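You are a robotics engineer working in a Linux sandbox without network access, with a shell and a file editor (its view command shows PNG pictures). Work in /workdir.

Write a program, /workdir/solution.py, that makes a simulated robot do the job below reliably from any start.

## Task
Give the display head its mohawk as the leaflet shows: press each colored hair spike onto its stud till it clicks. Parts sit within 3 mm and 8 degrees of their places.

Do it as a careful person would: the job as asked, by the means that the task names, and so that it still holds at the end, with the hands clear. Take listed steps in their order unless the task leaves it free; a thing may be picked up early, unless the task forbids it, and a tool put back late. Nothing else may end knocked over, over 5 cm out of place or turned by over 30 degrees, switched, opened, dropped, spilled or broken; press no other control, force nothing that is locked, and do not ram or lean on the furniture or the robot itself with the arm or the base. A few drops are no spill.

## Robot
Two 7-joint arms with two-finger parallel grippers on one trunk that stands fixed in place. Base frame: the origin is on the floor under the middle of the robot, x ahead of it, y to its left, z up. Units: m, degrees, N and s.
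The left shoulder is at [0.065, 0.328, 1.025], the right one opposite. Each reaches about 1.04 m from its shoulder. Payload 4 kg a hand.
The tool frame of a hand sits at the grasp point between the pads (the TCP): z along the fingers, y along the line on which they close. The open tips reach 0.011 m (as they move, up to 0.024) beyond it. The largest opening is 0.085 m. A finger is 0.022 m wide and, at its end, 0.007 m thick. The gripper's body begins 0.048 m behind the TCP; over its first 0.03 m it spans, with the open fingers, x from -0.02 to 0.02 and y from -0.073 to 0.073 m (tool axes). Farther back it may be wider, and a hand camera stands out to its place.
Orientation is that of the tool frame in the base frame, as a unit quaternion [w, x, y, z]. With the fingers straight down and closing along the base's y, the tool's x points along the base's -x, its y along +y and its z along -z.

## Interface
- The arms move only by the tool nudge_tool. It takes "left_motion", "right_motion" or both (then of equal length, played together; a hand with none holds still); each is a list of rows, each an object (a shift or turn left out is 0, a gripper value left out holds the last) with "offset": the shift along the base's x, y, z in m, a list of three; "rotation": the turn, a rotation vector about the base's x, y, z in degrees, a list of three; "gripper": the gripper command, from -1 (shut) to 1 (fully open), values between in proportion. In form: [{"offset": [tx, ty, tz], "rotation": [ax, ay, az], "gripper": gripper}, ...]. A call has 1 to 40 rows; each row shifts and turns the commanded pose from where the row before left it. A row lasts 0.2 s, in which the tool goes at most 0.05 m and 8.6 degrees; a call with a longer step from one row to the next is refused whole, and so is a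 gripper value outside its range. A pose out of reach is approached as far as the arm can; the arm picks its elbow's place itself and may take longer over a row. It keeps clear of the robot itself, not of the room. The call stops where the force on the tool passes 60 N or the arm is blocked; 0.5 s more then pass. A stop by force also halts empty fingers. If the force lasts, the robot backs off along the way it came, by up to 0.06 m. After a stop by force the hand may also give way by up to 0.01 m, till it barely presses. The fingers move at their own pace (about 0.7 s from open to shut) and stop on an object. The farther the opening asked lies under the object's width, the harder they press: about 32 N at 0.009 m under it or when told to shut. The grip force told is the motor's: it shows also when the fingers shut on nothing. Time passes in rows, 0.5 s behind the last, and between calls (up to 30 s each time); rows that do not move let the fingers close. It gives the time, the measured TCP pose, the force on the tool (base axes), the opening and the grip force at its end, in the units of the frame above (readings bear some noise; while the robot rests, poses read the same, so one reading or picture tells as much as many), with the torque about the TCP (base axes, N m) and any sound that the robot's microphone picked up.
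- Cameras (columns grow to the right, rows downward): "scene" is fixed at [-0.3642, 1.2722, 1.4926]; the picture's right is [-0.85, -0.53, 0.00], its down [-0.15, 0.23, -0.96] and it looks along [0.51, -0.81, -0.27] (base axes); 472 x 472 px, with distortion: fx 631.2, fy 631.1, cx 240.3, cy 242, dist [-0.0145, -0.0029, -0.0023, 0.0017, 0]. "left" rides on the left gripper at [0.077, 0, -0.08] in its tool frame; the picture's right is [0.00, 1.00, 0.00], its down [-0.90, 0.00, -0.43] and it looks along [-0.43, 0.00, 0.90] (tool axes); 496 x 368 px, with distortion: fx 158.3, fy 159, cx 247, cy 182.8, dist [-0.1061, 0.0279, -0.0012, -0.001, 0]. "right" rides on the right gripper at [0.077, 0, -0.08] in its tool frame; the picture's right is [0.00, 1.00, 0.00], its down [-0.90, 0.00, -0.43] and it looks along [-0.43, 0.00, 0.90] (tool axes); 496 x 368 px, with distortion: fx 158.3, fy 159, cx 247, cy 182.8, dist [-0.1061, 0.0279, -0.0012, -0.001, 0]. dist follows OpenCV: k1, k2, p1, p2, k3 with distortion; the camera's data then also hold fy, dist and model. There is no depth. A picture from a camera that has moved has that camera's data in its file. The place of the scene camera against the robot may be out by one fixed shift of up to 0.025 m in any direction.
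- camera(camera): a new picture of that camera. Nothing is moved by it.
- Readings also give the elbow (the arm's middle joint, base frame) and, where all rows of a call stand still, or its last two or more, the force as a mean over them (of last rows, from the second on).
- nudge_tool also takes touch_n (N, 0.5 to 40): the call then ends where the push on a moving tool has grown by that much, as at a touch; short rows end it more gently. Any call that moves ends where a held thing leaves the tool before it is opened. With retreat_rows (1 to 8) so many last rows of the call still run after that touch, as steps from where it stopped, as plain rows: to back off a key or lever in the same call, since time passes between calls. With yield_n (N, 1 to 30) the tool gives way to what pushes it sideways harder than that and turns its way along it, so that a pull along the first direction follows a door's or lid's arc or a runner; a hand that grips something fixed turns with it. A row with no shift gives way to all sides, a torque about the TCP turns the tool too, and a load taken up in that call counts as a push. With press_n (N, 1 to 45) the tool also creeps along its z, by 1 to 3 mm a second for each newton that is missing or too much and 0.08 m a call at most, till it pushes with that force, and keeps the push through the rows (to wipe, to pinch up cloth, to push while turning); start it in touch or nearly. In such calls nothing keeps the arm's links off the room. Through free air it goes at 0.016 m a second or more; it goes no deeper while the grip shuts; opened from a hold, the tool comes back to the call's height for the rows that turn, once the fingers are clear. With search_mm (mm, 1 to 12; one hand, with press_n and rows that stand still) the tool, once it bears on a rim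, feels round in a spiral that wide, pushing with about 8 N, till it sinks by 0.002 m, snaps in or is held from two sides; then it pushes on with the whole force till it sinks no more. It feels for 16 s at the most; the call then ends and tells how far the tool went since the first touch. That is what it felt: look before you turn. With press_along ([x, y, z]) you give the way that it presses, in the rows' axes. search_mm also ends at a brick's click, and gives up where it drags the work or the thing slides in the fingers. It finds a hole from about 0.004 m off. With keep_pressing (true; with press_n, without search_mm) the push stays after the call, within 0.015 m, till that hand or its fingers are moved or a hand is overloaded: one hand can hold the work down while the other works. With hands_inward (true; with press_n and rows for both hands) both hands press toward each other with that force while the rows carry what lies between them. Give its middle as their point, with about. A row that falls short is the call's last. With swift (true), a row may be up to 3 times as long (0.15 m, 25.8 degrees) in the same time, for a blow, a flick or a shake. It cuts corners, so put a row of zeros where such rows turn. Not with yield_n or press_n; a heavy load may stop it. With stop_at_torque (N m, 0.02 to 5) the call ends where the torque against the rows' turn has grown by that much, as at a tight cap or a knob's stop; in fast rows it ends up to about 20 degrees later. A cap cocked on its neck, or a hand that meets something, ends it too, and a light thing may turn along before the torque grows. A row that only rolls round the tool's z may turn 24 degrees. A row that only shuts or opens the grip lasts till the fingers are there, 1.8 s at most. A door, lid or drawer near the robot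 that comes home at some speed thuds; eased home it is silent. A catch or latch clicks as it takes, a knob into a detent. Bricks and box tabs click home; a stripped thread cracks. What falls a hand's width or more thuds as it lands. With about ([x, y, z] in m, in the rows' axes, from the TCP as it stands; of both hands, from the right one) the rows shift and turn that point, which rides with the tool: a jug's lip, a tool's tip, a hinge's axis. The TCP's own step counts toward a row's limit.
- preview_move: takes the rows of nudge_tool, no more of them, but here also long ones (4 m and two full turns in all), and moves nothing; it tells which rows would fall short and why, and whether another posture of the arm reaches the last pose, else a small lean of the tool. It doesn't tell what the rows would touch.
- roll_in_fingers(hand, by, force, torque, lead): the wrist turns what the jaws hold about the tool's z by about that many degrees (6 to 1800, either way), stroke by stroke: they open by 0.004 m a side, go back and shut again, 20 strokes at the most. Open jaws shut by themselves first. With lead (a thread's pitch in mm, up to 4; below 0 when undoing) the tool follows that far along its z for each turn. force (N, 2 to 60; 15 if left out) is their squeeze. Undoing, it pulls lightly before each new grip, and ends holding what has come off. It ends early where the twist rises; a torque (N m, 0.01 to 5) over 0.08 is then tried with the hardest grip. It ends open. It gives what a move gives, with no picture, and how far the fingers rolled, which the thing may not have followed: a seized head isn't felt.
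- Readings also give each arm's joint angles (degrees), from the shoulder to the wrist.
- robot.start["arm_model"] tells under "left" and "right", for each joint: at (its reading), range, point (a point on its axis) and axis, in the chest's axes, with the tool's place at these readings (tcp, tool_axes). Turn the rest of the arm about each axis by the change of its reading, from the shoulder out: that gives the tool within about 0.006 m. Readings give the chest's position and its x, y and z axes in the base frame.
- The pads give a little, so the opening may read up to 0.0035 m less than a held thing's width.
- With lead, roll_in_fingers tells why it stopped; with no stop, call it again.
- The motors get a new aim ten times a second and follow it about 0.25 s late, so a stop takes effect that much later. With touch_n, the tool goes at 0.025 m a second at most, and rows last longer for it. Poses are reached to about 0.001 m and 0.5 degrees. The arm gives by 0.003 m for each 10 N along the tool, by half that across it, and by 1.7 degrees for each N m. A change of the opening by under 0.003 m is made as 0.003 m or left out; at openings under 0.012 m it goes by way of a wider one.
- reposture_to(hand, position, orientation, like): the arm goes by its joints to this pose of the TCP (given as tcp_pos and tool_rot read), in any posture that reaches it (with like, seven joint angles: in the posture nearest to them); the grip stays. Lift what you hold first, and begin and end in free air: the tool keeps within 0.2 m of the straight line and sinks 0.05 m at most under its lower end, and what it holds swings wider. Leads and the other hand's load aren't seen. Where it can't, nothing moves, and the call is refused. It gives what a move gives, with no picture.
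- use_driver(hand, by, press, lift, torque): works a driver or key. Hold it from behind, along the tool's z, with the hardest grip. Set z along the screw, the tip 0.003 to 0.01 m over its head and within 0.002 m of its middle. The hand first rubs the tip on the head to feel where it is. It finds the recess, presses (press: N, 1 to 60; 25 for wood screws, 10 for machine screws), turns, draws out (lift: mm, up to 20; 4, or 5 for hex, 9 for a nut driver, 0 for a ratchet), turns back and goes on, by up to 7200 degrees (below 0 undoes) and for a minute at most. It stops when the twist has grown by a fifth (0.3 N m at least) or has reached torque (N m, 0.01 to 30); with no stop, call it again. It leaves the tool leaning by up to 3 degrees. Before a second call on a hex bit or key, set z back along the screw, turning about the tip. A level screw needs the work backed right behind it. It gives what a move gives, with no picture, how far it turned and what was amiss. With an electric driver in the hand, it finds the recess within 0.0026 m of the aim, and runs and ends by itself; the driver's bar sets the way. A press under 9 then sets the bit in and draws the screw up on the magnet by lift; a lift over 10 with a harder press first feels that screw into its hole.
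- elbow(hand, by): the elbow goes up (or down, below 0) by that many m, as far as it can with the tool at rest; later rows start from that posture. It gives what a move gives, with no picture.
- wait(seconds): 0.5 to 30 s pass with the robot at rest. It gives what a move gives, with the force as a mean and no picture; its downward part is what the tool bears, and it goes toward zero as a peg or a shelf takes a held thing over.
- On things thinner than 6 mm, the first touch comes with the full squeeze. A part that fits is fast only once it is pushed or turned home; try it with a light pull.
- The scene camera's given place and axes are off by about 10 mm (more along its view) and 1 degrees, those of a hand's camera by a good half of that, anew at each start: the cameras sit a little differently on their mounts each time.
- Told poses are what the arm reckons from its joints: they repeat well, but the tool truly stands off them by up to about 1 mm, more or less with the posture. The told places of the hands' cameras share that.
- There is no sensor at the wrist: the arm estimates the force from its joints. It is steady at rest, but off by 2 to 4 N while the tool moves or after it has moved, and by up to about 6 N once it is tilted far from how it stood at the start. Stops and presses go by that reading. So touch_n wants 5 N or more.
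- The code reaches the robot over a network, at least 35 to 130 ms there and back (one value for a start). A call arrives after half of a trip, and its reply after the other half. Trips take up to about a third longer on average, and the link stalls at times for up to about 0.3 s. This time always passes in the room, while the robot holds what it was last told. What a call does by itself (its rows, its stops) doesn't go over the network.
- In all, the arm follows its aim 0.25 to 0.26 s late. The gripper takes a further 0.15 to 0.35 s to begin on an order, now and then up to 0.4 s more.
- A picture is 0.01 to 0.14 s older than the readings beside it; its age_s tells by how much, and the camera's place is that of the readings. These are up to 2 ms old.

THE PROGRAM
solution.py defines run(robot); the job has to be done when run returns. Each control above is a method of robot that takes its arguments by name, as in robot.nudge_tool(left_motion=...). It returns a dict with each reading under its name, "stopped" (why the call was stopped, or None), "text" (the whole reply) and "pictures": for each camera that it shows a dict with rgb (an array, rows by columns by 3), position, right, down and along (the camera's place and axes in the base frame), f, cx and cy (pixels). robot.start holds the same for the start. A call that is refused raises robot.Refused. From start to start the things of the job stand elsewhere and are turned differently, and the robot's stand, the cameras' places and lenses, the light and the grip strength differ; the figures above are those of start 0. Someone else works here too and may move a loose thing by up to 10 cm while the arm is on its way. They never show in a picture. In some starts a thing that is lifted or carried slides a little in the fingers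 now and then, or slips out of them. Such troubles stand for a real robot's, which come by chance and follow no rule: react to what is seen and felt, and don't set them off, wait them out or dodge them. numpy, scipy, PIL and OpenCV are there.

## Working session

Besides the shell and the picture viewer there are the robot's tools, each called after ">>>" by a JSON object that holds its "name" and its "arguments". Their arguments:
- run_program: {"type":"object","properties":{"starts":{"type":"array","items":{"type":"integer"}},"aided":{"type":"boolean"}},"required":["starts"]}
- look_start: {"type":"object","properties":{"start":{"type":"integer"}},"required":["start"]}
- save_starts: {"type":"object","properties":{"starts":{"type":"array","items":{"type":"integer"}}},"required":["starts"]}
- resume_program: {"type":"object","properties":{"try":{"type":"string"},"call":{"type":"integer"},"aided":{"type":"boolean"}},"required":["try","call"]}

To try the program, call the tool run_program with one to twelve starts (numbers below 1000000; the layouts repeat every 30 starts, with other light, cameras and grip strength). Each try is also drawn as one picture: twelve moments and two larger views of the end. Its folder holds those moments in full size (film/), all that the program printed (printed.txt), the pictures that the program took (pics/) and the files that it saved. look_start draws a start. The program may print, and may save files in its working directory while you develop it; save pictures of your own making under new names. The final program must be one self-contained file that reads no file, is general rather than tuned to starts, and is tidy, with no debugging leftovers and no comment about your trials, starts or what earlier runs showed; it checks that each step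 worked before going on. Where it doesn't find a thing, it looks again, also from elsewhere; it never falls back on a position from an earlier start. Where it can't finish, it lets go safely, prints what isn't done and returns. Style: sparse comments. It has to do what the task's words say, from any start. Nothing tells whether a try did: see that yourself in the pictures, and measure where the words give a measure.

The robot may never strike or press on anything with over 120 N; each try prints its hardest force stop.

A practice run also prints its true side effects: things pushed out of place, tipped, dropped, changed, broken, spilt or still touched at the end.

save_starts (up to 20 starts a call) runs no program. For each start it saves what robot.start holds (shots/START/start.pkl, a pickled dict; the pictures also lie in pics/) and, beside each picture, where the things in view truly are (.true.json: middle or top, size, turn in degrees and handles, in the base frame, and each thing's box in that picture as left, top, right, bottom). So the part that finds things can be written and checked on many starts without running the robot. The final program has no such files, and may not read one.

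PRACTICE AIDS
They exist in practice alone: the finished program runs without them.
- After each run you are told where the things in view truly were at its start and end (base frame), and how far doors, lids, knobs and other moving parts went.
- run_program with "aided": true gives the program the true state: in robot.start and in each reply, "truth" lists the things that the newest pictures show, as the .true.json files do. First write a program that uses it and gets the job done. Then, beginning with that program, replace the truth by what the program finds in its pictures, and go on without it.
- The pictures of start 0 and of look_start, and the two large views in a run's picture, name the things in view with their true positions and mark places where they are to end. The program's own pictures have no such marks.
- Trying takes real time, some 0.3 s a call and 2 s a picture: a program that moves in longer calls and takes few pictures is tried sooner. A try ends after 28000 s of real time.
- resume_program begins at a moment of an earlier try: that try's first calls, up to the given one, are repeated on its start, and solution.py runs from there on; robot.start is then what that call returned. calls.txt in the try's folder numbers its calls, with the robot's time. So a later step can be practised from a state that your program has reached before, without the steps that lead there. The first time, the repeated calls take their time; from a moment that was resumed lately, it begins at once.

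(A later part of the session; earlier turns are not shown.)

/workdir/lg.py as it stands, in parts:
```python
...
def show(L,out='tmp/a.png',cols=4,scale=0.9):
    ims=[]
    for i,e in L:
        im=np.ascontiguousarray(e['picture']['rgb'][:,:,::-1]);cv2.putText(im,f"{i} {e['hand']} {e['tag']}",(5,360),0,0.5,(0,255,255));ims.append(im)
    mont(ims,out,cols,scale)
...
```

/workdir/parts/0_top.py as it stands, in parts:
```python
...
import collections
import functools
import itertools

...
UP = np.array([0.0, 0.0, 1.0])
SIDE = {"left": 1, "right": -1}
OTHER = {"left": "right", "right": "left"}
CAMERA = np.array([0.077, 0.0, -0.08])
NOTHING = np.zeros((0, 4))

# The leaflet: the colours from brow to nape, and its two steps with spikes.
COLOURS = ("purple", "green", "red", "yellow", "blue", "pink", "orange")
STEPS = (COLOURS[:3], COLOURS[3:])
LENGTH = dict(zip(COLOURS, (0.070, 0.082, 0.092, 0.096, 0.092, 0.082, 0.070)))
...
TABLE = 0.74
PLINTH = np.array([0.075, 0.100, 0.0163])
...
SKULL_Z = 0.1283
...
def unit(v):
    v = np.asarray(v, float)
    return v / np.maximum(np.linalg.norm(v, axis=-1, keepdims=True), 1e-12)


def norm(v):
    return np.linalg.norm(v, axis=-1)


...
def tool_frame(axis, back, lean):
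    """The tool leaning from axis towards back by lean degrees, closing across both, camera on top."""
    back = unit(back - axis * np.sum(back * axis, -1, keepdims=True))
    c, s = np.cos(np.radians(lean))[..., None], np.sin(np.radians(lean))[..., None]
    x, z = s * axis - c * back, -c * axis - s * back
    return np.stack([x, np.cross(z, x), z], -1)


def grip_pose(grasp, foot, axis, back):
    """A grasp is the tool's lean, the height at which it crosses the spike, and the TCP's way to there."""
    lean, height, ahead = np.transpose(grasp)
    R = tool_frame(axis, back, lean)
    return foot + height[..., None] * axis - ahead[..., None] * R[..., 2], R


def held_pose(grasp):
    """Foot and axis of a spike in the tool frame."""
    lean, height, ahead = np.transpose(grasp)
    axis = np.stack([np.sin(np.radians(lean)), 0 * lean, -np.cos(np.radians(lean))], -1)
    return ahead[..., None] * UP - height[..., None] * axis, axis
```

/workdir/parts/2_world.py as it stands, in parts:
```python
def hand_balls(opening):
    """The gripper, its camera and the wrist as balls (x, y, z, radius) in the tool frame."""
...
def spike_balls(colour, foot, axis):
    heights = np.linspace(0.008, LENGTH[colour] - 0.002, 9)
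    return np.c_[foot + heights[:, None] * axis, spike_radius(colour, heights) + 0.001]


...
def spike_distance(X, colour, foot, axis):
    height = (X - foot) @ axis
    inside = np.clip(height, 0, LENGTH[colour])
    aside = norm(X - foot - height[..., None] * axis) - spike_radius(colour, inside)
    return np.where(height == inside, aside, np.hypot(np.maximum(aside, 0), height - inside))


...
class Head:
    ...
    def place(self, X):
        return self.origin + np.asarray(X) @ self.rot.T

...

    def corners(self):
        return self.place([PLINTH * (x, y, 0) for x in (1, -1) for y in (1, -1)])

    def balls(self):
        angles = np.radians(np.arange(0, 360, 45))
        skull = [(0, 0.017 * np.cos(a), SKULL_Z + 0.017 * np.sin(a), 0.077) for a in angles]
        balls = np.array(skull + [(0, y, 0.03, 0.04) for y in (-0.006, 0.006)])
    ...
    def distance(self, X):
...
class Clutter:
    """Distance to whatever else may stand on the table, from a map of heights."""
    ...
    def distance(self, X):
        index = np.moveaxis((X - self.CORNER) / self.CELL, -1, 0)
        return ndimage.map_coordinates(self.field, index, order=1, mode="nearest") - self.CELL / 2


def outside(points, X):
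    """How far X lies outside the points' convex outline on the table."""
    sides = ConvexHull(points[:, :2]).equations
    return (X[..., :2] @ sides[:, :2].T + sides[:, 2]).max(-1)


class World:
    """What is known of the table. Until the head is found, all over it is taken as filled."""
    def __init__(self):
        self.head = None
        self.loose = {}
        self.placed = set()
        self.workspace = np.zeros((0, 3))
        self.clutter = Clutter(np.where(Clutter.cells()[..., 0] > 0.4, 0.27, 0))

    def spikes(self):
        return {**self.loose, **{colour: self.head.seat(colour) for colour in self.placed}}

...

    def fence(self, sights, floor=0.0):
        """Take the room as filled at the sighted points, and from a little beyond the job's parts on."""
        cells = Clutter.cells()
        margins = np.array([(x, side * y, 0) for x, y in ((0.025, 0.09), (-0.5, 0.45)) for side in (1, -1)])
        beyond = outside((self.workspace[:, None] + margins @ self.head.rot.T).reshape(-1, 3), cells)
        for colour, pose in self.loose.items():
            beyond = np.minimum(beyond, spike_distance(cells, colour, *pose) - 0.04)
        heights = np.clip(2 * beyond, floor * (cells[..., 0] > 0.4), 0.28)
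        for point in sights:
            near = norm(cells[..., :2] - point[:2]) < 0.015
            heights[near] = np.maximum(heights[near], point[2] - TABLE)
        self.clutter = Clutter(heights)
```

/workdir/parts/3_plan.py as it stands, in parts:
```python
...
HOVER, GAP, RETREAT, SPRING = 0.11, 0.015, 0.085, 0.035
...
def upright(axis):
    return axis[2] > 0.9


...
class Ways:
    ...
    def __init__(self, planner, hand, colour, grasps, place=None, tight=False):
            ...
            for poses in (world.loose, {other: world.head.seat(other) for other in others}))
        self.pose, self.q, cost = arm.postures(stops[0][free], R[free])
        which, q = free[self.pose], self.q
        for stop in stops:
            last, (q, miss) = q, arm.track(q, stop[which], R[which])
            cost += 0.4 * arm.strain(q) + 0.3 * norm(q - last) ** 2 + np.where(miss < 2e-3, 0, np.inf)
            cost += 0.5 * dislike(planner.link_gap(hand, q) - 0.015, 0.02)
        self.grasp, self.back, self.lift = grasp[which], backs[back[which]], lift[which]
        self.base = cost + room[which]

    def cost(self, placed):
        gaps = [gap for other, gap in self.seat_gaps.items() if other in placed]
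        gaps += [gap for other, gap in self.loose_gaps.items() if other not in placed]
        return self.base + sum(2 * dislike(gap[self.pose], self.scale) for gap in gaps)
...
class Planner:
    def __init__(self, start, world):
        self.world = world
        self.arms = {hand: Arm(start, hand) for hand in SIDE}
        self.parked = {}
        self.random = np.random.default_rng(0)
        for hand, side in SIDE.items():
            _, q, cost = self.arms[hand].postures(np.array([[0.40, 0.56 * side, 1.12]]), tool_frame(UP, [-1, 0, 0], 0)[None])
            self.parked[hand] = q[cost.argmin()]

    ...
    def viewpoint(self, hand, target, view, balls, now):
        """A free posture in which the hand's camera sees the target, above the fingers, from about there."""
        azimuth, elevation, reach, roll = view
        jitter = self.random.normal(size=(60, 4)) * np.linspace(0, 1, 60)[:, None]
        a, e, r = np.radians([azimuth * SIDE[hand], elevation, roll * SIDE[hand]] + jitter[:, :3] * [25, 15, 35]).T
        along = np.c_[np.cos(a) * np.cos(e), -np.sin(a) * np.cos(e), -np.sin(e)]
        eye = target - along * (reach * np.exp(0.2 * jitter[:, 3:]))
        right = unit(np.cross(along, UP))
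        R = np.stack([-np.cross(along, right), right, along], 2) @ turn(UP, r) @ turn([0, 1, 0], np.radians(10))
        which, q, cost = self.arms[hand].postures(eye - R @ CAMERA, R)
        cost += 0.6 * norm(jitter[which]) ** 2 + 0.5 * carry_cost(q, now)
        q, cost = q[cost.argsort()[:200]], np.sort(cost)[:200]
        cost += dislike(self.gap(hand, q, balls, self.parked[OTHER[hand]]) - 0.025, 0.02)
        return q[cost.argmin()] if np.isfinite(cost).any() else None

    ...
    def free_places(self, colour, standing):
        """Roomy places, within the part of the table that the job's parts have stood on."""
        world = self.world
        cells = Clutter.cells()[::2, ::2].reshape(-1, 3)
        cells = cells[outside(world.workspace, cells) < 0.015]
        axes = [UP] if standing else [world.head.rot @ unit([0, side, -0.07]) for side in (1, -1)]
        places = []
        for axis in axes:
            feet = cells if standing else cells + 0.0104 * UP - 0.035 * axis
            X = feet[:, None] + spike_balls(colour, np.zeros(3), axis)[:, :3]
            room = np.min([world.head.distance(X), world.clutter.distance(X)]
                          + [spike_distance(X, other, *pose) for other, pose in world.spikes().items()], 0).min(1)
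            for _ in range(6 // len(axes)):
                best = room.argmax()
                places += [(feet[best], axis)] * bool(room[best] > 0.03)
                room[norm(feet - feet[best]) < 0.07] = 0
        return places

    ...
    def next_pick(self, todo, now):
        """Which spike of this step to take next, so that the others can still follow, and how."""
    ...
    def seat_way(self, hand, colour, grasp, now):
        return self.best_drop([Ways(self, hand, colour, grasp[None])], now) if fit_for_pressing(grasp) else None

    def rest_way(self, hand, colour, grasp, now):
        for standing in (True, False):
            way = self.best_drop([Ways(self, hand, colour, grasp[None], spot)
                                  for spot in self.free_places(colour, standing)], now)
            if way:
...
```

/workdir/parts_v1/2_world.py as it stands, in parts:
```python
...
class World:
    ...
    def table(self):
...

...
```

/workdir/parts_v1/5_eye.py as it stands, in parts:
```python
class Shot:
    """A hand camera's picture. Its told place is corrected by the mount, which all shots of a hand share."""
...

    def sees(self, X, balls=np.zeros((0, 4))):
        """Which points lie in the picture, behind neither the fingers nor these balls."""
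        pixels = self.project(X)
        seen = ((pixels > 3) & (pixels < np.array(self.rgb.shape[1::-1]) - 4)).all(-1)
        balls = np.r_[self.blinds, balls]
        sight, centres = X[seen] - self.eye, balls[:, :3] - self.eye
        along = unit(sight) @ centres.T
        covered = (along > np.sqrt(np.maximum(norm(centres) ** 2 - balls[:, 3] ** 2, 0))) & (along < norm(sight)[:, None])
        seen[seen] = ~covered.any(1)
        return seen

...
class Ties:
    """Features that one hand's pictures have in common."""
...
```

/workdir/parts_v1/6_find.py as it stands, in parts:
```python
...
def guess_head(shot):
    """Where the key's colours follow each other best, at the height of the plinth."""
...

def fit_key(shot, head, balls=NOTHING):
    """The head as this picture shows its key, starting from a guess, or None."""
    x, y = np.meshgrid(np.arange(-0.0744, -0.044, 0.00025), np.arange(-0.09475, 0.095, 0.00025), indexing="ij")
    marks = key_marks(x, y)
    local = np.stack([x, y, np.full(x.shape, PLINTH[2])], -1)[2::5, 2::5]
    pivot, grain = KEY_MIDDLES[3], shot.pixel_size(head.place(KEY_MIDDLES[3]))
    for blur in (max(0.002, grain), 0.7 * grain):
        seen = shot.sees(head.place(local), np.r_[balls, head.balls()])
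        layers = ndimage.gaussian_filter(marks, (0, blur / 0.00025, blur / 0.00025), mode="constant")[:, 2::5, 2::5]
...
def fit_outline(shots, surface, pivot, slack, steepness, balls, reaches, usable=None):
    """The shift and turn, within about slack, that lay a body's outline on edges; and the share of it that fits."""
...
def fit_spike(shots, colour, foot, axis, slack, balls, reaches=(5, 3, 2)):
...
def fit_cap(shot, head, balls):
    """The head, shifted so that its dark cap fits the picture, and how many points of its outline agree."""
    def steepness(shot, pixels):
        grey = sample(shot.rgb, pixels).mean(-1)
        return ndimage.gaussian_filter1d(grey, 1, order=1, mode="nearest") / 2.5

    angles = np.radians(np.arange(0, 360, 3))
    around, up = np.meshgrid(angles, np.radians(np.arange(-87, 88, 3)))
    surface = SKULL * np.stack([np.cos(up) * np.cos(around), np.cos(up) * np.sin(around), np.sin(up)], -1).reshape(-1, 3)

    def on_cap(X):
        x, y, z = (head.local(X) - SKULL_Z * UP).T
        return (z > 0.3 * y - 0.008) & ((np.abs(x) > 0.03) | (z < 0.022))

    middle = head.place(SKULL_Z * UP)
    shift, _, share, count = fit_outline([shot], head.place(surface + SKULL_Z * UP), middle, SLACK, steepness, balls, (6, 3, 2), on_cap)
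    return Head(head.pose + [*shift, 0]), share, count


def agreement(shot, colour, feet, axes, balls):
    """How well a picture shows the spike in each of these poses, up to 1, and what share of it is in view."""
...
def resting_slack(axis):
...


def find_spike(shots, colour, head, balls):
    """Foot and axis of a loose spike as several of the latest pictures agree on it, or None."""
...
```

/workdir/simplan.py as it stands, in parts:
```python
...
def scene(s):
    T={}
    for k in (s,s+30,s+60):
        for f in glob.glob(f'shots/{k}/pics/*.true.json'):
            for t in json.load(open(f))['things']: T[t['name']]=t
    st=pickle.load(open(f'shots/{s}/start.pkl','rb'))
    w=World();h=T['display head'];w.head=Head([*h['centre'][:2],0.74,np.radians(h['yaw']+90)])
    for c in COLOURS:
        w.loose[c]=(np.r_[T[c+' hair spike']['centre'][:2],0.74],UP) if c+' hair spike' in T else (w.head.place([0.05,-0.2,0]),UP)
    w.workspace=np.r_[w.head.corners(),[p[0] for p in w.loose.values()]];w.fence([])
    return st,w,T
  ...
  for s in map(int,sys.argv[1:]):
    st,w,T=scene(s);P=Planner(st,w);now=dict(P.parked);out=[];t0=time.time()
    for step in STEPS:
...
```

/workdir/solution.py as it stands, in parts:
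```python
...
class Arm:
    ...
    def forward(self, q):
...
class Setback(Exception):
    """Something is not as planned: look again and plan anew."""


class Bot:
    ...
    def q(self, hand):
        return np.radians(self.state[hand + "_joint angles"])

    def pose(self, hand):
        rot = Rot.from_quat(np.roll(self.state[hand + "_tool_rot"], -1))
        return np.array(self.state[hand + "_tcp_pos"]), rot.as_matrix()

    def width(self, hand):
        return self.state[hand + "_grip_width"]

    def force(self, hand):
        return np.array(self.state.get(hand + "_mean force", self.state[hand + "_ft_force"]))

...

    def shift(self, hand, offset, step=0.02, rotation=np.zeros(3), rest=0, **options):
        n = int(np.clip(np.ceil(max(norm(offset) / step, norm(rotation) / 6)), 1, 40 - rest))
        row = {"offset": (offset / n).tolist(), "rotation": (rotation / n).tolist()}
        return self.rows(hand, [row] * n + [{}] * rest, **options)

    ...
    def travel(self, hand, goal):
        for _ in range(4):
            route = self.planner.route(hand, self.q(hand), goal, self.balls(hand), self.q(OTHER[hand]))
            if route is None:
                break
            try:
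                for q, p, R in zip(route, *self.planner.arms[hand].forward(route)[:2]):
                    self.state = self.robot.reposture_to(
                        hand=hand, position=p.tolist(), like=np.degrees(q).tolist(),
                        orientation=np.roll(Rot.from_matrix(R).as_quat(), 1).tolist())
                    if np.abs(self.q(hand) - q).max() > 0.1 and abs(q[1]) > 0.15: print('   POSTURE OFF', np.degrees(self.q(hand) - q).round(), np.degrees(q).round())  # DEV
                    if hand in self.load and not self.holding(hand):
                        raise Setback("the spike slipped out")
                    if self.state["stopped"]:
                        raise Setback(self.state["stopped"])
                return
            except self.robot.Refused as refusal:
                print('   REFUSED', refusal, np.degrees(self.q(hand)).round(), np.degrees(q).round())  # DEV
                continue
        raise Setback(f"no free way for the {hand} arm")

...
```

View /workdir/tmp/a.png

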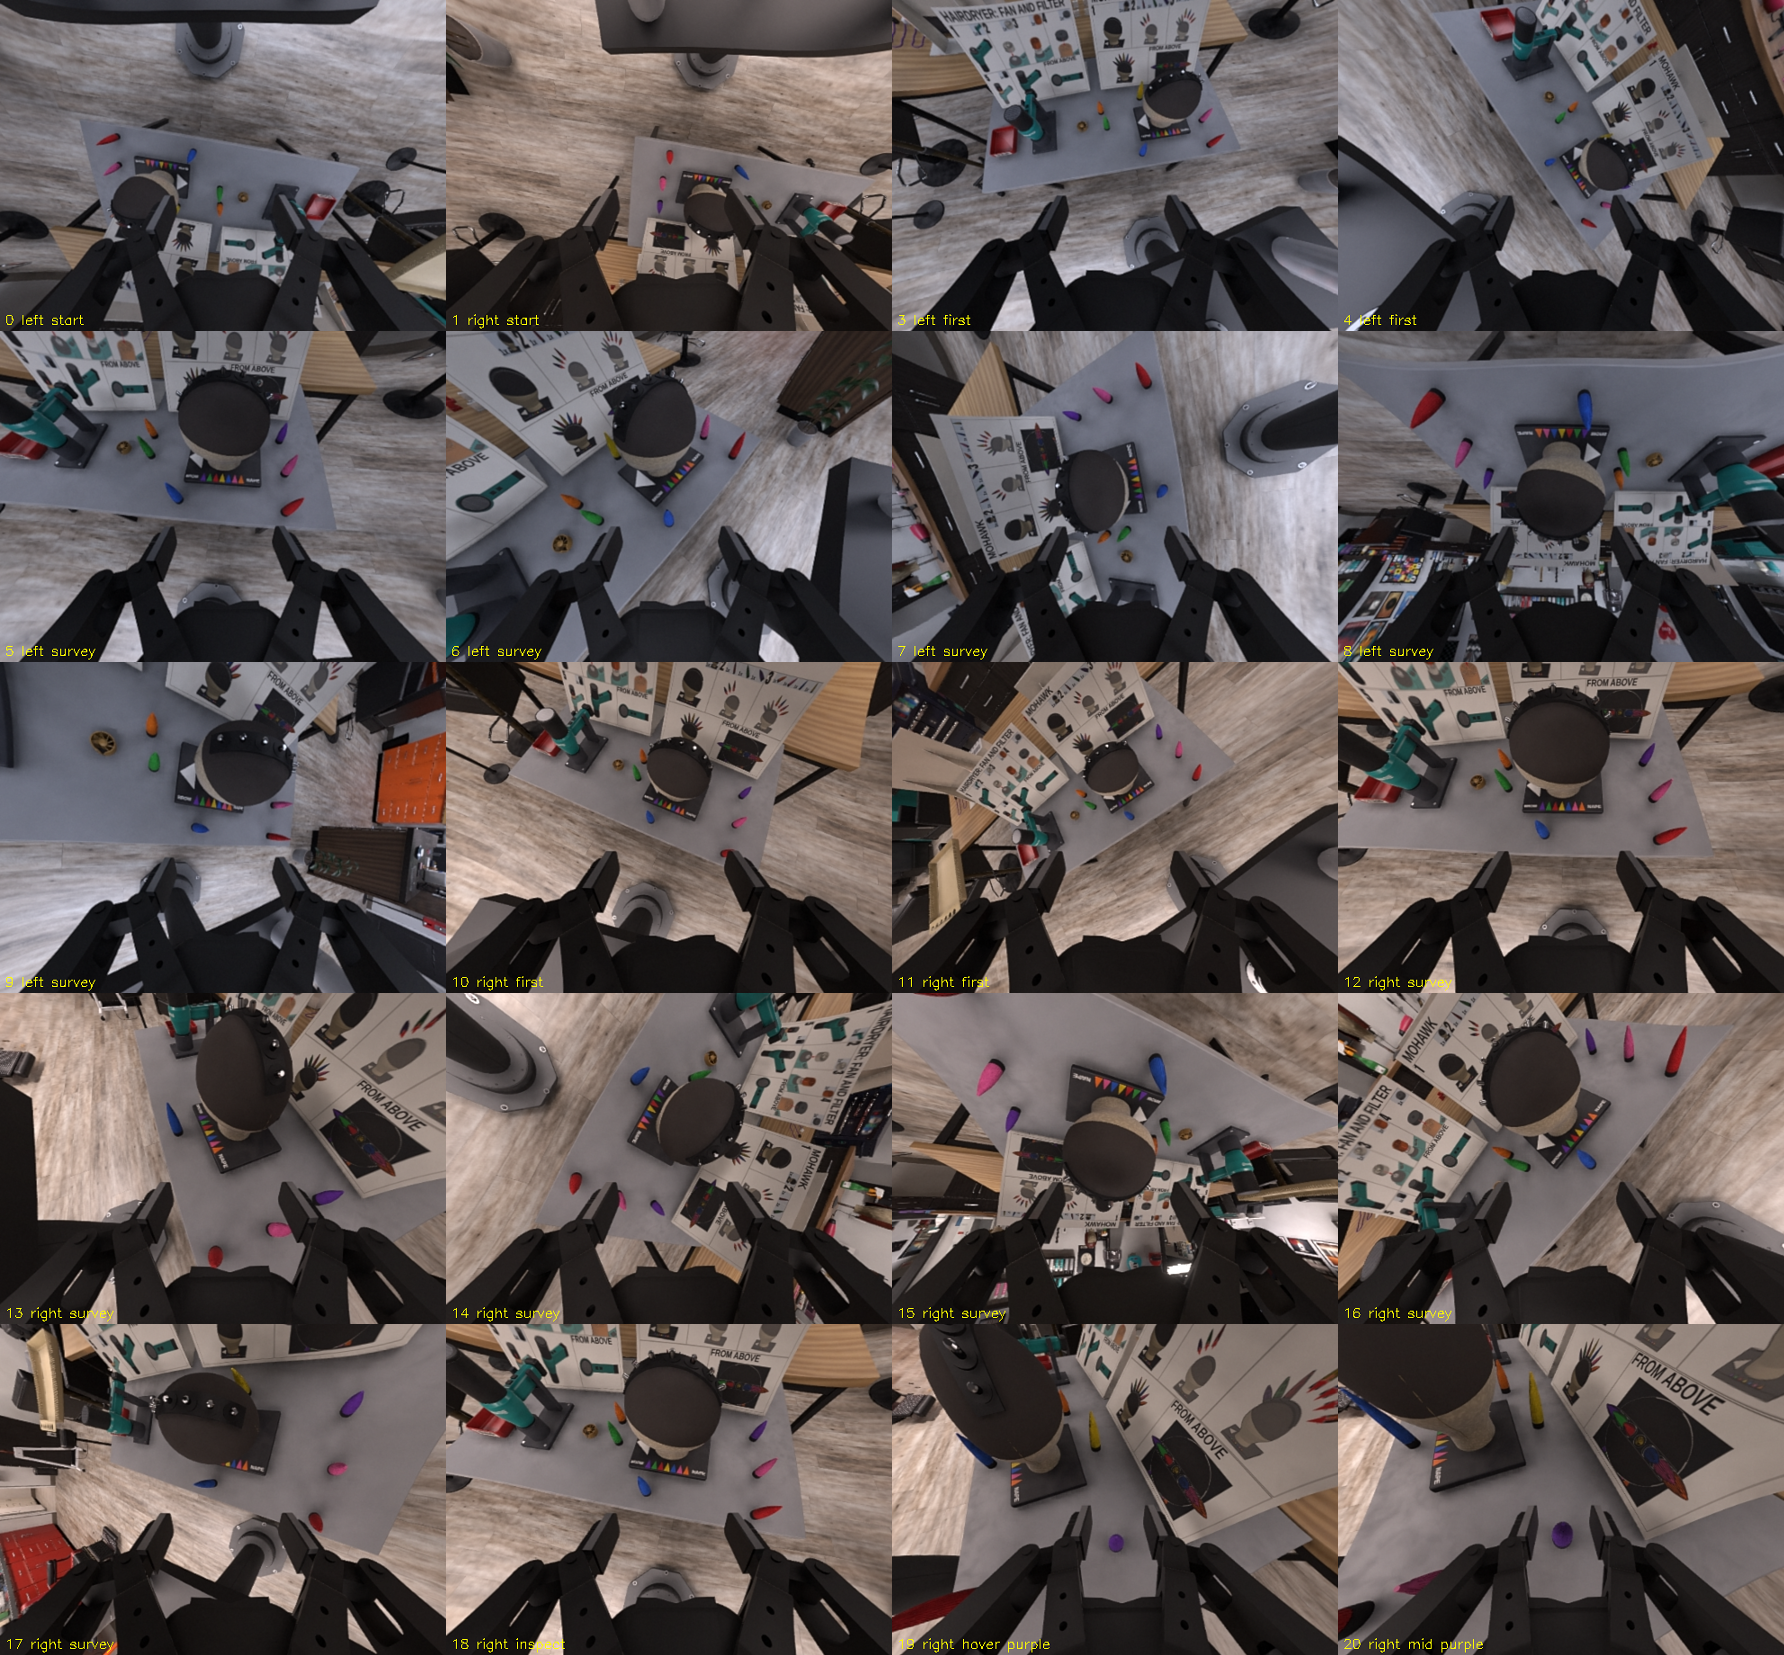

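```bash
cd /workdir; cp -r parts parts_v2
python - <<'E'
import re
def sub(f,a,b,n=1):
    s=open(f).read(); assert s.count(a)>=1,(f,a); open(f,'w').write(s.replace(a,b) if n==0 else s.replace(a,b,n))
sub('parts/6_find.py','NOTHING = np.zeros((0, 4))\n','')
sub('parts/6_find.py','''    middle = head.place(SKULL_Z * UP)
    shift, _, share, count = fit_outline([shot], head.place(surface + SKULL_Z * UP), middle, SLACK, steepness, balls, (6, 3, 2), on_cap)
''','''    slack = [0.003, 0.003, 0.0003, 1e-4, 1e-4, 1e-4]
    shift, _, share, count = fit_outline([shot], head.place(surface + SKULL_Z * UP), head.place(SKULL_Z * UP),
                                         slack, steepness, balls, (6, 3, 2), on_cap)
''')
sub('parts/5_eye.py','balls=np.zeros((0, 4))','balls=NOTHING')
sub('parts/2_world.py','''    def corners(self):
        return self.place([PLINTH * (x, y, 0) for x in (1, -1) for y in (1, -1)])
''','''    def corners(self):
        return self.place([PLINTH * (x, y, 0) for x in (1, -1) for y in (1, -1)])

    def apart(self, other):
        return max(norm(self.seat(colour)[0] - other.seat(colour)[0]) for colour in COLOURS)
''')
sub('parts/2_world.py','''        self.loose = {}
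        self.placed = set()
        self.workspace = np.zeros((0, 3))
''','''        self.lost, self.loose, self.placed = set(COLOURS), {}, set()
        self.workspace = self.sights = np.zeros((0, 3))
''')
sub('parts/2_world.py','''    def fence(self, sights, floor=0.0):
        """Take the room as filled at the sighted points, and from a little beyond the job's parts on."""
        cells = Clutter.cells()
''','''    def lose(self, colour):
        self.lost.add(colour)
        self.loose.pop(colour, None)
        self.placed.discard(colour)
        self.fence()

    def fence(self):
        """Take the room as filled at the sighted points, beyond the job's parts, and wherever a lost spike may be."""
        cells = Clutter.cells()
''')
sub('parts/2_world.py','''        beyond = outside((self.workspace[:, None] + margins @ self.head.rot.T).reshape(-1, 3), cells)
''','''        parts = np.r_[self.workspace, self.head.corners()]
        beyond = outside((parts[:, None] + margins @ self.head.rot.T).reshape(-1, 3), cells)
''')
sub('parts/2_world.py','''floor * (cells[..., 0] > 0.4), 0.28)
        for point in sights:''','''0.1 * bool(self.lost) * (cells[..., 0] > 0.4), 0.28)
        for point in self.sights:''')
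sub('parts/3_plan.py','''        self.base = cost + room[which]
''','''        self.base = cost + room[which]
        for failed in planner.failures[colour]:
            if failed.hand == hand and bool(failed.place) == bool(place):
                self.base += 2 * (self.back @ failed.back > 0.9)
''')
sub('parts/3_plan.py','''        self.parked = {}
''','''        self.parked, self.failures = {}, {colour: [] for colour in COLOURS}
''')
sub('parts/3_plan.py','''        along = np.c_[np.cos(a) * np.cos(e), -np.sin(a) * np.cos(e), -np.sin(e)]
''','''        a -= self.world.head.pose[3] if self.world.head else 0
        along = np.c_[np.cos(a) * np.cos(e), -np.sin(a) * np.cos(e), -np.sin(e)]
''')
sub('parts/3_plan.py','outside(world.workspace, cells)','outside(np.r_[world.workspace, world.head.corners()], cells)')
sub('parts/0_top.py','import functools\n','import functools\n')
E
cat > parts/4_bot.py <<'E'


class Setback(Exception):
    """Something is not as planned: look again and plan anew."""


# The spike in a hand: the grasp as planned, and foot and axis as seen in the tool frame.
Load = collections.namedtuple("Load", "hand colour grasp foot axis")


class Bot:
    def __init__(self, robot, planner):
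        self.robot, self.planner, self.state = robot, planner, robot.start
        self.aim = {hand: self.pose(hand)[0] for hand in SIDE}
        self.load, self.snapped = None, False
        self.way_out = []

    def q(self, hand):
        return np.radians(self.state[hand + "_joint angles"])

    def pose(self, hand):
        rot = Rot.from_quat(np.roll(self.state[hand + "_tool_rot"], -1))
        return np.array(self.state[hand + "_tcp_pos"]), rot.as_matrix()

    def width(self, hand):
        return min(self.state[hand + "_grip_width"], 0.085)

    def force(self, hand):
        return np.array(self.state.get(hand + "_mean force", self.state[hand + "_ft_force"]))

    def holding(self, hand):
        return 0.014 < self.width(hand) < 0.026

    def load_balls(self, hand):
        load = self.load
        return spike_balls(load.colour, load.foot, load.axis) if load and load.hand == hand else NOTHING

    def balls(self, hand):
        return np.r_[hand_balls(self.width(hand)), self.load_balls(hand)]

    def placing(self, foot, axis, back):
        """The tool's pose that brings the held spike to this foot and axis."""
        R = tool_frame(axis, back, self.load.grasp[0])
        R = Rot.from_rotvec(np.cross(R @ self.load.axis, axis)).as_matrix() @ R
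        return foot - R @ self.load.foot, R

    def note(self, reply, hand, aim=None):
        self.state, load = reply, self.load
        self.snapped |= "snap" in reply["text"]
        self.aim[hand] = self.pose(hand)[0] if aim is None or reply["stopped"] else aim
        if load and (not self.holding(load.hand) or "left the tool" in reply["text"]):
            self.load = None
            self.planner.world.lose(load.colour)
            raise Setback(f"the {load.colour} spike slipped out")
        return reply["stopped"]

    def wait(self, hand, seconds):
        self.note(self.robot.wait(seconds=seconds), hand, self.aim[hand])

    def rows(self, hand, rows, aim, **options):
        return self.note(self.robot.nudge_tool(**{hand + "_motion": rows}, **options), hand, aim)

    def grip(self, hand, opening):
        self.rows(hand, [{"gripper": opening / 0.0425 - 1}], self.aim[hand])

    def shift(self, hand, offset, step=0.02, rotation=np.zeros(3), rest=1, **options):
        n = int(np.clip(np.ceil(max(norm(offset) / step, norm(rotation) / 6)), 1, 40 - rest))
        row = {"offset": (offset / n).tolist(), "rotation": (rotation / n).tolist()}
        return self.rows(hand, [row] * n + [{}] * rest, self.aim[hand] + offset, **options)

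    def glide(self, hand, p, R, step=0.02, **options):
        p0, R0 = self.pose(hand)
        return self.shift(hand, p - p0, step, Rot.from_matrix(R @ R0.T).as_rotvec(degrees=True), **options)

    def approach(self, hand, p, R, within=0.002):
        for _ in range(4):
            if norm(self.pose(hand)[0] - p) < within:
                return
            if self.glide(hand, p, R, 0.005, touch_n=10):
                raise Setback(f"the {hand} hand touched something")
        if norm(self.pose(hand)[0] - p) > 0.002:
            raise Setback(f"the {hand} hand falls short")

    def relax(self, hand):
        self.shift(hand, self.pose(hand)[0] - self.aim[hand], 0.008, rest=2)

    def release(self, hand, opening):
        self.relax(hand)
        self.load = None
        self.grip(hand, opening)

    def back_out(self):
        while self.way_out:
            self.glide(*self.way_out[-1], 0.014)
            self.way_out.pop()

    def reposture(self, hand, q):
        p, R = (a[0] for a in self.planner.arms[hand].forward(q[None])[:2])
        try:
            reply = self.robot.reposture_to(hand=hand, position=p.tolist(), like=np.degrees(q).tolist(),
                                            orientation=np.roll(Rot.from_matrix(R).as_quat(), 1).tolist())
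        except self.robot.Refused:
            print('   REFUSED', np.degrees(self.q(hand)).round(), np.degrees(q).round())  # DEV
            return False
        if self.note(reply, hand):
            raise Setback(reply["stopped"])
        return True

    def travel(self, hand, goal):
        """Along a free route by the joints or, from where that is refused, by the tool's poses."""
        start = self.q(hand)
        if np.abs(goal - start).max() < 0.03:
            return
        route = self.planner.route(hand, start, goal, self.balls(hand), self.q(OTHER[hand]), bool(self.load))
        if route is None:
            raise Setback(f"no free way for the {hand} arm")
        by_joints = True
        for last, q in itertools.pairwise([start, *route]):
            by_joints = by_joints and self.reposture(hand, q)
            if not by_joints:
                for p, R in zip(*self.planner.arms[hand].forward(np.linspace(last, q, 5)[1:])[:2]):
                    if self.glide(hand, p, R, rest=0):
                        raise Setback(self.state["stopped"])

    def park(self, hand):
        if norm(self.pose(hand)[0] - self.planner.arms[hand].forward(self.planner.parked[hand][None])[0][0]) > 0.02:
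            self.travel(hand, self.planner.parked[hand])
E
cat > parts/7_eyes.py <<'E'


class Eyes:
    """Keeps the world up to date from the hand cameras."""

    def __init__(self, bot, world):
        self.bot, self.world = bot, world
        self.mounts = {hand: np.zeros(6) for hand in SIDE}
        self.shots, self.sure_of_head = [], False
        for hand in SIDE:
            self.keep(hand, bot.state)

    def around(self, hand, balls):
        p, R = self.bot.pose(hand)
        return np.c_[p + balls[:, :3] @ R.T, balls[:, 3]]

    def keep(self, hand, reply):
        fingers = hand_balls(self.bot.width(hand)) + [0, 0, 0, 0.0015]
        shot = Shot(reply["pictures"][hand], hand, self.mounts[hand], self.around(hand, fingers[fingers[:, 2] > -0.09]))
        self.shots = self.shots[-23:] + [shot]
        return shot

    def snap(self, hand):
        self.bot.wait(hand, 0.5)
        return self.keep(hand, self.bot.robot.camera(camera=hand))

    def cover(self, hand, without=None):
        return np.r_[self.world.balls(without), self.around(hand, self.bot.load_balls(hand))]

    def find_head(self, shot):
        known, cover = self.world.head, self.cover(shot.hand)
        return known and fit_key(shot, known, cover) or fit_key(shot, guess_head(shot), cover)

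    def set_head(self, head):
        self.world.head = head
        self.world.fence()

    def calibrate(self, hand):
        """Find how the camera sits on this hand; gives the points in space that its pictures agree on."""
        ties = Ties([shot for shot in self.shots if shot.hand == hand])
        count = ties.calibrate()
        print('   calibrated', hand, count, self.mounts[hand] * 1000)  # DEV
        if count < 40:
            raise Setback(f"the {hand} camera's pictures do not agree")
        return ties.points()

    def map_room(self, points):
        world = self.world
        points = points[(points[:, 2] > TABLE + 0.012) & (points[:, 2] < TABLE + 0.35)]
        points = points[(distance.cdist(points, points) < 0.015).sum(1) > 2]
        for head in [world.head, *filter(None, map(self.find_head, self.shots))]:
            points = points[head.distance(points) > 0.025]
        for colour, pose in world.spikes().items():
            points = points[spike_distance(points, colour, *pose) > 0.02]
        world.sights = points
        world.fence()

    def find_spikes(self):
        world = self.world
        for colour in sorted(world.lost):
            pose = find_spike(self.shots, colour, world.head, np.r_[world.head.balls(), world.balls()])
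            if pose:
                world.lost.remove(colour)
                world.loose[colour] = pose
                if upright(pose[1]):
                    world.workspace = np.r_[world.workspace, [pose[0]]]
        world.fence()

    def score(self, shot, colour):
        """How well the picture shows a spike where it is thought to be; nan if that is hidden."""
        foot, axis = self.world.spikes()[colour]
        cover = np.r_[self.world.head.balls(), self.cover(shot.hand, colour)]
        score, seen = agreement(shot, colour, foot[None], axis[None], cover)
        return score[0] if seen[0] >= 0.75 else np.nan

    def miss(self, colours):
        for colour in colours:
            self.world.lose(colour)
            self.shots = self.shots[-1:]
        if colours:
            raise Setback("not where expected: " + ", ".join(colours))

    def check(self, shot, frontal=False):
        """Compare a picture with what is known; tells whether it shows the key. Only frontal ones fix the head."""
        world = self.world
        head = self.find_head(shot)
        moved = head and head.apart(world.head) > 0.012
        if head and (moved or frontal):
            self.set_head(head)
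            self.sure_of_head = frontal
        if moved:
            raise Setback("the head has moved")
        due = world.spikes() if head and frontal else world.loose
        self.miss([colour for colour in due if self.score(shot, colour) < 0.2])
        return bool(head)

    def look(self, hand):
        shot = self.snap(hand)
        self.check(shot)
        return shot

    def refine(self, shots, colour, planned):
        """The pose of the spike that the hand is coming down to."""
        world = self.world
        cover = np.r_[world.head.balls(), world.balls(colour)]
        foot, axis = world.loose[colour]
        foot, axis, share, count = fit_spike(shots, colour, foot, axis, resting_slack(axis), cover)
        print('   refine', (foot - planned[0]) * 1000, round(share, 2), count, round(self.score(shots[-1], colour), 2))  # DEV
        if share > 0.4 and count > 20:
            world.loose[colour] = foot, axis
        elif self.score(shots[-1], colour) < 0.5:
            self.miss([colour])
        foot, axis = world.loose[colour]
        if norm(foot + 0.035 * axis - planned[0] - 0.035 * planned[1]) > 0.006:
            raise Setback(f"the {colour} spike has moved")
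        return foot, axis

    def follow_load(self, shot):
        """Where the spike sits in the fingers. Seen end on, a slide along its axis does not show."""
        load = self.bot.load
        p, R = self.bot.pose(load.hand)
        foot, axis = held_pose(load.grasp)
        slack = [0.003, 0.003, 0.003, 0.02, 0.02, 0.02]
        seen_foot, seen_axis, share, _ = fit_spike([shot], load.colour, p + R @ foot, R @ axis, slack, NOTHING)
        slide = (seen_foot - p) @ R - foot
        print('   in hand', slide * 1000, np.degrees(np.cross(axis, seen_axis @ R)), round(share, 2), self.bot.width(load.hand))  # DEV
        if share > 0.3:
            self.bot.load = load._replace(foot=foot + slide - axis * (slide @ axis), axis=seen_axis @ R)

    def seat(self, shot, colour):
        """The seat as the cap's outline in this picture puts it."""
        known = self.world.head
        head, share, count = fit_cap(shot, known, self.cover(shot.hand))
        print('   cap', (head.origin - known.origin) @ known.rot * 1000, round(share, 2), count)  # DEV
        if share > 0.45 and count > 30 and head.apart(known) < 0.005:
            return head.seat(colour)
        return None
E
cat > parts/8_job.py <<'E'


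# A view: azimuth to the hand's side, elevation, distance and roll.
FAR_VIEWS = ((15, 55, 0.52, 0), (-10, 60, 0.55, -50), (35, 50, 0.52, 20), (0, 42, 0.48, 0), (-25, 50, 0.5, 0))
NEAR_VIEWS = ((0, 50, 0.33, 0), (50, 45, 0.32, 0), (25, 65, 0.36, 90), (10, 42, 0.30, 180),
              (-35, 50, 0.33, -60), (70, 60, 0.34, -70))
FRONT_VIEWS = ((0, 45, 0.32, 0), (20, 40, 0.30, 0), (-15, 40, 0.30, 0), (5, 50, 0.42, 0))
SEARCH_VIEWS = (((-0.03, 0.0, 0.05), (10, 50, 0.36, 0)), ((0.0, 0.10, 0.02), (45, 55, 0.36, 0)),
                ((0.10, 0.05, 0.02), (80, 45, 0.34, 0)), ((0.11, 0.03, 0.02), (95, 55, 0.38, -30)),
                ((0.0, 0.15, 0.0), (20, 70, 0.45, 0)), ((0.10, 0.10, 0.0), (55, 70, 0.45, -40)))
PRESS_LIMIT = 48


class Job:
    def __init__(self, robot):
        self.world = World()
        self.planner = Planner(robot.start, self.world)
        self.bot = Bot(robot, self.planner)
        self.eyes = Eyes(self.bot, self.world)
        self.hand, self.surveyed, self.misses = "right", False, 0

    def view(self, hand, target, view):
        """A picture from about this view, or None if the hand cannot get there."""
        bot = self.bot
        bot.park(OTHER[hand])
        q = self.planner.viewpoint(hand, target, view, bot.balls(hand), bot.q(hand))
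        if q is None:
            print('   no view', hand, view)  # DEV
            return None
        self.hand = hand
        bot.travel(hand, q)
        return self.eyes.snap(hand)

    def spot_head(self, hand, target, view):
        shot = self.view(hand, target, view)
        head = shot and self.eyes.find_head(shot)
        if head:
            self.eyes.set_head(head)
        return bool(head)

    def survey(self):
        """Find the head, each camera's seat on its hand, the spikes and whatever else stands near."""
        world, eyes, points = self.world, self.eyes, []
        world.sights = np.zeros((0, 3))
        for hand, side in SIDE.items():
            found = False
            for i, view in enumerate(FAR_VIEWS):
                if i < 2 or not found:
                    found |= self.spot_head(hand, np.array([0.66, 0.05 * side, 0.78]), view)
            if not world.head:
                continue
            for view in NEAR_VIEWS:
                self.spot_head(hand, world.head.place([-0.03, 0, 0.06]), view)
            points.append(eyes.calibrate(hand))
        if len(points) < 2:
            raise Setback("the head is not in sight")
        eyes.set_head(next(filter(None, map(eyes.find_head, eyes.shots[::-1])), world.head))
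        eyes.find_spikes()
        eyes.map_room(np.concatenate(points))
        self.surveyed = True

    def inspect(self, hand):
        for view in FRONT_VIEWS:
            shot = self.view(hand, self.world.head.place([-0.03, 0, 0.09]), view)
            if shot and self.eyes.check(shot, frontal=True):
                return shot
        self.surveyed = False
        raise Setback("the head's colour key is not in sight")

    def search(self):
        world, eyes = self.world, self.eyes
        self.bot.wait(self.hand, 2)
        eyes.shots.clear()
        for hand in [self.hand] if self.bot.load else [self.hand, OTHER[self.hand]]:
            for target, view in SEARCH_VIEWS:
                if self.spot_head(hand, world.head.place(np.multiply(target, [1, SIDE[hand], 1])), view):
                    eyes.sure_of_head = False
                eyes.find_spikes()
                if not world.lost:
                    return
        raise Setback("not in sight: " + ", ".join(sorted(world.lost)))

    def enter(self, way):
        self.bot.travel(way.hand, way.q)
        self.bot.way_out = [(way.hand, *self.bot.pose(way.hand))]

    def fetch(self, colour, way):
        bot, eyes, hand = self.bot, self.eyes, way.hand
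        bot.grip(hand, way.opening)
        self.enter(way)
        shots = []
        for part in (0.45, 0, 0):
            shots.append(eyes.look(hand))
            p, R = grip_pose(way.grasp, *eyes.refine(shots, colour, way.place), way.back)
            bot.approach(hand, p + part * way.lift, R, 0.002 if part else 0.0008)
        bot.grip(hand, 0)
        if not bot.holding(hand):
            bot.grip(hand, way.opening)
            eyes.miss([colour])
        del self.world.loose[colour]
        bot.load, self.misses = Load(hand, colour, way.grasp, *held_pose(way.grasp)), 0
        bot.back_out()
        eyes.follow_load(eyes.snap(hand))

    def press(self, hand, p, axis):
        """From a gap over the seat, push the spike home; tells whether it sits fast."""
        bot = self.bot
        idle, bot.snapped = bot.force(hand), False
        B = np.array([self.world.head.rot[:, 0], np.cross(axis, self.world.head.rot[:, 0]), axis])  # DEV
        def say(tag): print('     ', tag, 'pos', B @ (bot.pose(hand)[0] - p) * 1000, 'F', B @ (bot.force(hand) - idle), round(bot.width(hand) * 1000, 1))  # DEV

        def height():
            return (bot.pose(hand)[0] - p) @ axis

        bot.shift(hand, -(GAP + 0.004) * axis, 0.003, rest=2)
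        say('down')  # DEV
        if not bot.snapped and (height() > 0.0045 or self.misses):
            bot.rows(hand, [{}] * 3, None, press_n=12, press_along=(-axis).tolist(), search_mm=6)
            say('search')  # DEV
        for _ in range(14):
            force = bot.force(hand) - idle
            if bot.snapped or force @ axis > PRESS_LIMIT or height() < -0.006:
                break
            aside = 0.0004 * (force - axis * (force @ axis))
            bot.shift(hand, unit(aside) * min(norm(aside), 0.0025) - 0.004 * axis, 0.005, rest=2)
            say('press')  # DEV
        bot.relax(hand)
        say('relaxed')  # DEV
        return bot.snapped or bool(bot.shift(hand, GAP * axis, 0.001, touch_n=8))

    def mount(self, colour, way):
        bot, eyes, world, hand = self.bot, self.eyes, self.world, way.hand
        self.enter(way)
        shot = eyes.look(hand)
        eyes.follow_load(shot)
        seat = eyes.seat(shot, colour)
        if not seat and not self.planner.failures[colour]:
            eyes.sure_of_head = False
            raise Setback("the head is not quite where expected")
        foot, axis = seat or world.head.seat(colour)
        p, R = bot.placing(foot, axis, way.back)
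        bot.approach(hand, p + GAP * axis, R, 0.0006)
        shot = eyes.snap(hand); load = bot.load; eyes.follow_load(shot); eyes.seat(shot, colour); bot.load = load  # DEV
        bot.way_out.append((hand, p + GAP * axis, R))
        if not self.press(hand, p, axis):
            self.misses += 1
            eyes.sure_of_head = False
            raise Setback(f"the {colour} spike did not click")
        bot.release(hand, way.opening)
        world.placed.add(colour)
        bot.way_out = [(hand, bot.pose(hand)[0] - RETREAT * R[:, 2], R)]
        bot.back_out()

    def set_down(self, colour, way):
        bot, hand = self.bot, way.hand
        self.enter(way)
        self.eyes.follow_load(self.eyes.look(hand))
        p, R = bot.placing(*way.place, way.back)
        bot.approach(hand, p + 0.01 * UP, R)
        bot.shift(hand, p - 0.004 * UP - bot.pose(hand)[0], 0.002, rest=2)
        bot.release(hand, way.opening)
        self.world.loose[colour] = way.place
        bot.back_out()

    def attempt(self, action, colour, way):
        print(self.bot.state['time'], action.__name__, colour, way.hand, way.grasp * [1, 1000, 1000], way.back @ self.world.head.rot, way.opening, np.degrees(way.q).round())  # DEV
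        try:
            action(colour, way)
        except Setback:
            self.planner.failures[colour].append(way)
            raise

    def deliver(self):
        """Mount the held spike or, if it cannot be mounted as it is held, stand it on the table."""
        bot, planner = self.bot, self.planner
        hand, colour, grasp = bot.load[:3]
        if not self.eyes.sure_of_head:
            self.inspect(hand)
        way = self.misses < 2 and planner.seat_way(hand, colour, grasp, bot.q(hand))
        if way:
            return self.attempt(self.mount, colour, way)
        if self.world.lost:
            self.search()
        way = planner.rest_way(hand, colour, grasp, bot.q(hand))
        if not way:
            raise Setback(f"no place for the {colour} spike")
        return self.attempt(self.set_down, colour, way)

    def take_next(self, todo):
        colour, way = self.planner.next_pick(todo, {hand: self.bot.q(hand) for hand in SIDE})
        if not way:
            self.surveyed = False
            raise Setback("no way to take " + ", ".join(todo))
        self.inspect(way.hand)
        self.attempt(self.fetch, colour, way)

    def advance(self):
        """Do the next thing that is due; tells whether the mohawk is seen to be complete."""
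        world = self.world
        self.bot.back_out()
        todo = next(filter(None, ([colour for colour in step if colour not in world.placed] for step in STEPS)), None)
        if self.bot.load:
            self.deliver()
        elif not self.surveyed:
            self.survey()
        elif world.lost:
            self.search()
        elif todo:
            self.take_next(todo)
        else:
            self.inspect(self.hand)
            return True
        return False

    def work(self):
        setbacks = 0
        for _ in range(80):
            try:
                if self.advance():
                    return True
            except Setback as setback:
                print("Setback:", setback)
                setbacks += 1
                if setbacks > 14:
                    break
        return False

    def finish(self):
        self.bot.back_out()
        for hand in SIDE:
            self.bot.park(hand)


def run(robot):
    job = Job(robot)
    done = job.work()
    job.finish()
    print("Done." if done else "Not done: " + ", ".join(c for c in COLOURS if c not in job.world.placed))
E
cat > dev/9_log.py <<'E'


import pickle, time, builtins, sys, traceback
np.set_printoptions(precision=1, suppress=True, linewidth=220)
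DEBUG = []
def print(*a):
    if not DEBUG: DEBUG.append(open('debug.txt', 'w'))
    builtins.print(*a, file=DEBUG[0], flush=True)
    if str(a[0]).startswith(('Done', 'Not done', 'Setback', 'CRASH')): builtins.print(*a)
def who():
    f, names = sys._getframe(), []
    while f:
        if isinstance(f.f_locals.get('self'), Job) and f.f_code.co_name not in ('work', 'advance', 'attempt', 'view', 'spot_head', 'deliver', 'take_next'):
            names.append((f.f_code.co_name, f.f_locals.get('colour', '')))
        f = f.f_back
    return ' '.join(names[0]).strip() if names else ''
class Logged:
    def __init__(self, robot):
        self.r, self.start, self.Refused = robot, robot.start, robot.Refused
        self.log, self.state, self.truth, self.job = [], robot.start, {}, None
        for c in ('left', 'right', 'scene'):
            if c in robot.start.get('pictures', {}): self.keep(c, robot.start, 'start')
    def keep(self, c, r, tag):
        job = self.job; w = job and job.world
        self.log.append(dict(tag=tag, hand=c, picture=r['pictures'][c], truth=r.get('truth'),
                             state={k: v for k, v in self.state.items() if k not in ('pictures', 'truth')},
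                             belief=job and dict(head=w.head and w.head.pose, loose=dict(w.loose), placed=set(w.placed), lost=set(w.lost), sights=w.sights, workspace=w.workspace,
                                                 load=job.bot.load and tuple(job.bot.load), mounts={h: m.copy() for h, m in job.eyes.mounts.items()})))
        for t in r.get('truth') or []:
            old = self.truth.get(t['name']); self.truth[t['name']] = t
            held = job and job.bot.load and t['name'].startswith(job.bot.load.colour)
            if held:
                p, R = job.bot.pose(job.bot.load.hand); foot, axis = held_pose(job.bot.load.grasp)
                print('   T in hand', ((t['centre'] - p) @ R - foot - axis * LENGTH[job.bot.load.colour] / 2) * 1000, 'tilt', t['tilt'], np.degrees(np.arccos((R @ axis)[2].clip(-1, 1))).round(1))
            elif old and norm(np.subtract(t['centre'], old['centre'])) > 0.003 and not (job and t['name'].split()[0] in w.placed):
                print('   T MOVED', t['name'], np.subtract(t['centre'], old['centre']) * 1000, t['tilt'], self.state['time'], tag)
    def __getattr__(self, name):
        def call(**kw):
            r = getattr(self.r, name)(**kw)
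            if name == 'camera': self.keep(kw['camera'], r, who())
            else:
                self.state = r
                odd = [l for l in r['text'].split('\n') if l.startswith(('heard', 'stopped', 'the '))]
                if odd: print('      ', r['time'], name, odd)
            return r
        return call
real_run, real_init = run, Job.__init__
def logged_init(self, robot):
    real_init(self, robot); robot.job = self
Job.__init__ = logged_init
def run(robot):
    robot = Logged(robot)
    try: real_run(robot)
    except Exception: print('CRASH', traceback.format_exc())
    finally: print('time', robot.state['time']); pickle.dump(robot.log, open('log.pkl', 'wb'))
E
cat > build.sh <<'E'
#!/bin/sh
cd /workdir
if [ "$1" = final ]; then cat parts/[0-8]_*.py | grep -v '# DEV$' > solution.py; else cat parts/[0-8]_*.py dev/9_log.py > solution.py; fi
python -m py_compile solution.py && wc -l solution.py
E
chmod +x build.sh; tail -c 50 parts/0_top.py | od -c | tail -3; ./build.sh
```

```text
0000040   o   n   e   ]       *       a   x   i   s   ,       a   x   i
0000060   s  \n
0000062
1491 solution.py
```

```bash
cd /workdir; printf '\n\n' | cat - parts/1_arm.py > tmp/x && mv tmp/x parts/1_arm.py; ./build.sh
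cat > lint.py <<'E'
import ast,builtins,sys
src=open('solution.py').read();tree=ast.parse(src)
defined=set(dir(builtins))
for n in ast.walk(tree):
    if isinstance(n,(ast.FunctionDef,ast.ClassDef)): defined.add(n.name)
    if isinstance(n,ast.Name) and isinstance(n.ctx,ast.Store): defined.add(n.id)
    if isinstance(n,ast.arg): defined.add(n.arg)
    if isinstance(n,ast.alias): defined.add((n.asname or n.name).split('.')[0])
    if isinstance(n,ast.ExceptHandler) and n.name: defined.add(n.name)
used={n.id for n in ast.walk(tree) if isinstance(n,ast.Name) and isinstance(n.ctx,ast.Load)}
attrs={n.attr for n in ast.walk(tree) if isinstance(n,ast.Attribute) and isinstance(n.ctx,ast.Load)}
print('undefined',used-defined);print('unused',defined-set(dir(builtins))-used-attrs)
print('long',[(i+1,len(l)) for i,l in enumerate(src.split('\n')) if len(l)>125 and not l.endswith('# DEV')])
E
python lint.py
cat > t15.py <<'E'
from simplan import *
exec(open('parts/8_job.py').read().split('class Job')[0])
for s in (0,2,5,9,19,26):
    st,w,T=scene(s);loose=w.loose;w.loose={};ws=w.workspace;w.workspace=ws[:0];w.fence();P=Planner(st,w);B=hand_balls(.085)
    a=[''.join('.X'[P.viewpoint(h,w.head.place([-.03,0,.06]),v,B,P.parked[h]) is None] for v in NEAR_VIEWS) for h in SIDE]
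    w.loose=loose;w.workspace=ws;w.fence()
    b=[''.join('.X'[P.viewpoint(h,w.head.place(np.multiply(t,[1,SIDE[h],1])),v,B,P.parked[h]) is None] for t,v in SEARCH_VIEWS) for h in SIDE]
    w.placed=set(COLOURS);w.loose={};w.lost=set();w.fence()
    c=[''.join('.X'[P.viewpoint(h,w.head.place([-.03,0,.09]),v,B,P.parked[h]) is None] for v in FRONT_VIEWS) for h in SIDE]
    print(s,a,b,c)
E
sed -i 's/w.workspace=np.r_\[w.head.corners(),\[p\[0\] for p in w.loose.values()\]\];w.fence(\[\])/w.workspace=np.array([p[0] for p in w.loose.values()]);w.fence()/; s/    st,w,T=scene(s);P=Planner/    st,w,T=scene(s);w.lost=set();w.fence();P=Planner/' simplan.py; time python t15.py
```

```text
1493 solution.py
undefined set()
unused {'time', 'INFO', '_', '__getattr__'}
long [(524, 128), (987, 126), (1451, 155), (1465, 178), (1466, 151), (1472, 195), (1473, 130), (1474, 130)]
0 ['......', '......'] ['......', '...X..'] ['....', '....']
2 ['......', '......'] ['......', '...X..'] ['....', '....']
5 ['....X.', '......'] ['......', '......'] ['....', '....']
9 ['......', '......'] ['......', '...X..'] ['....', '....']
19 ['....X.', '......'] ['......', '......'] ['....', '....']
26 ['....X.', '......'] ['......', '......'] ['....', '....']
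real	0m10.617s
user	0m10.302s
sys	0m0.398s
```

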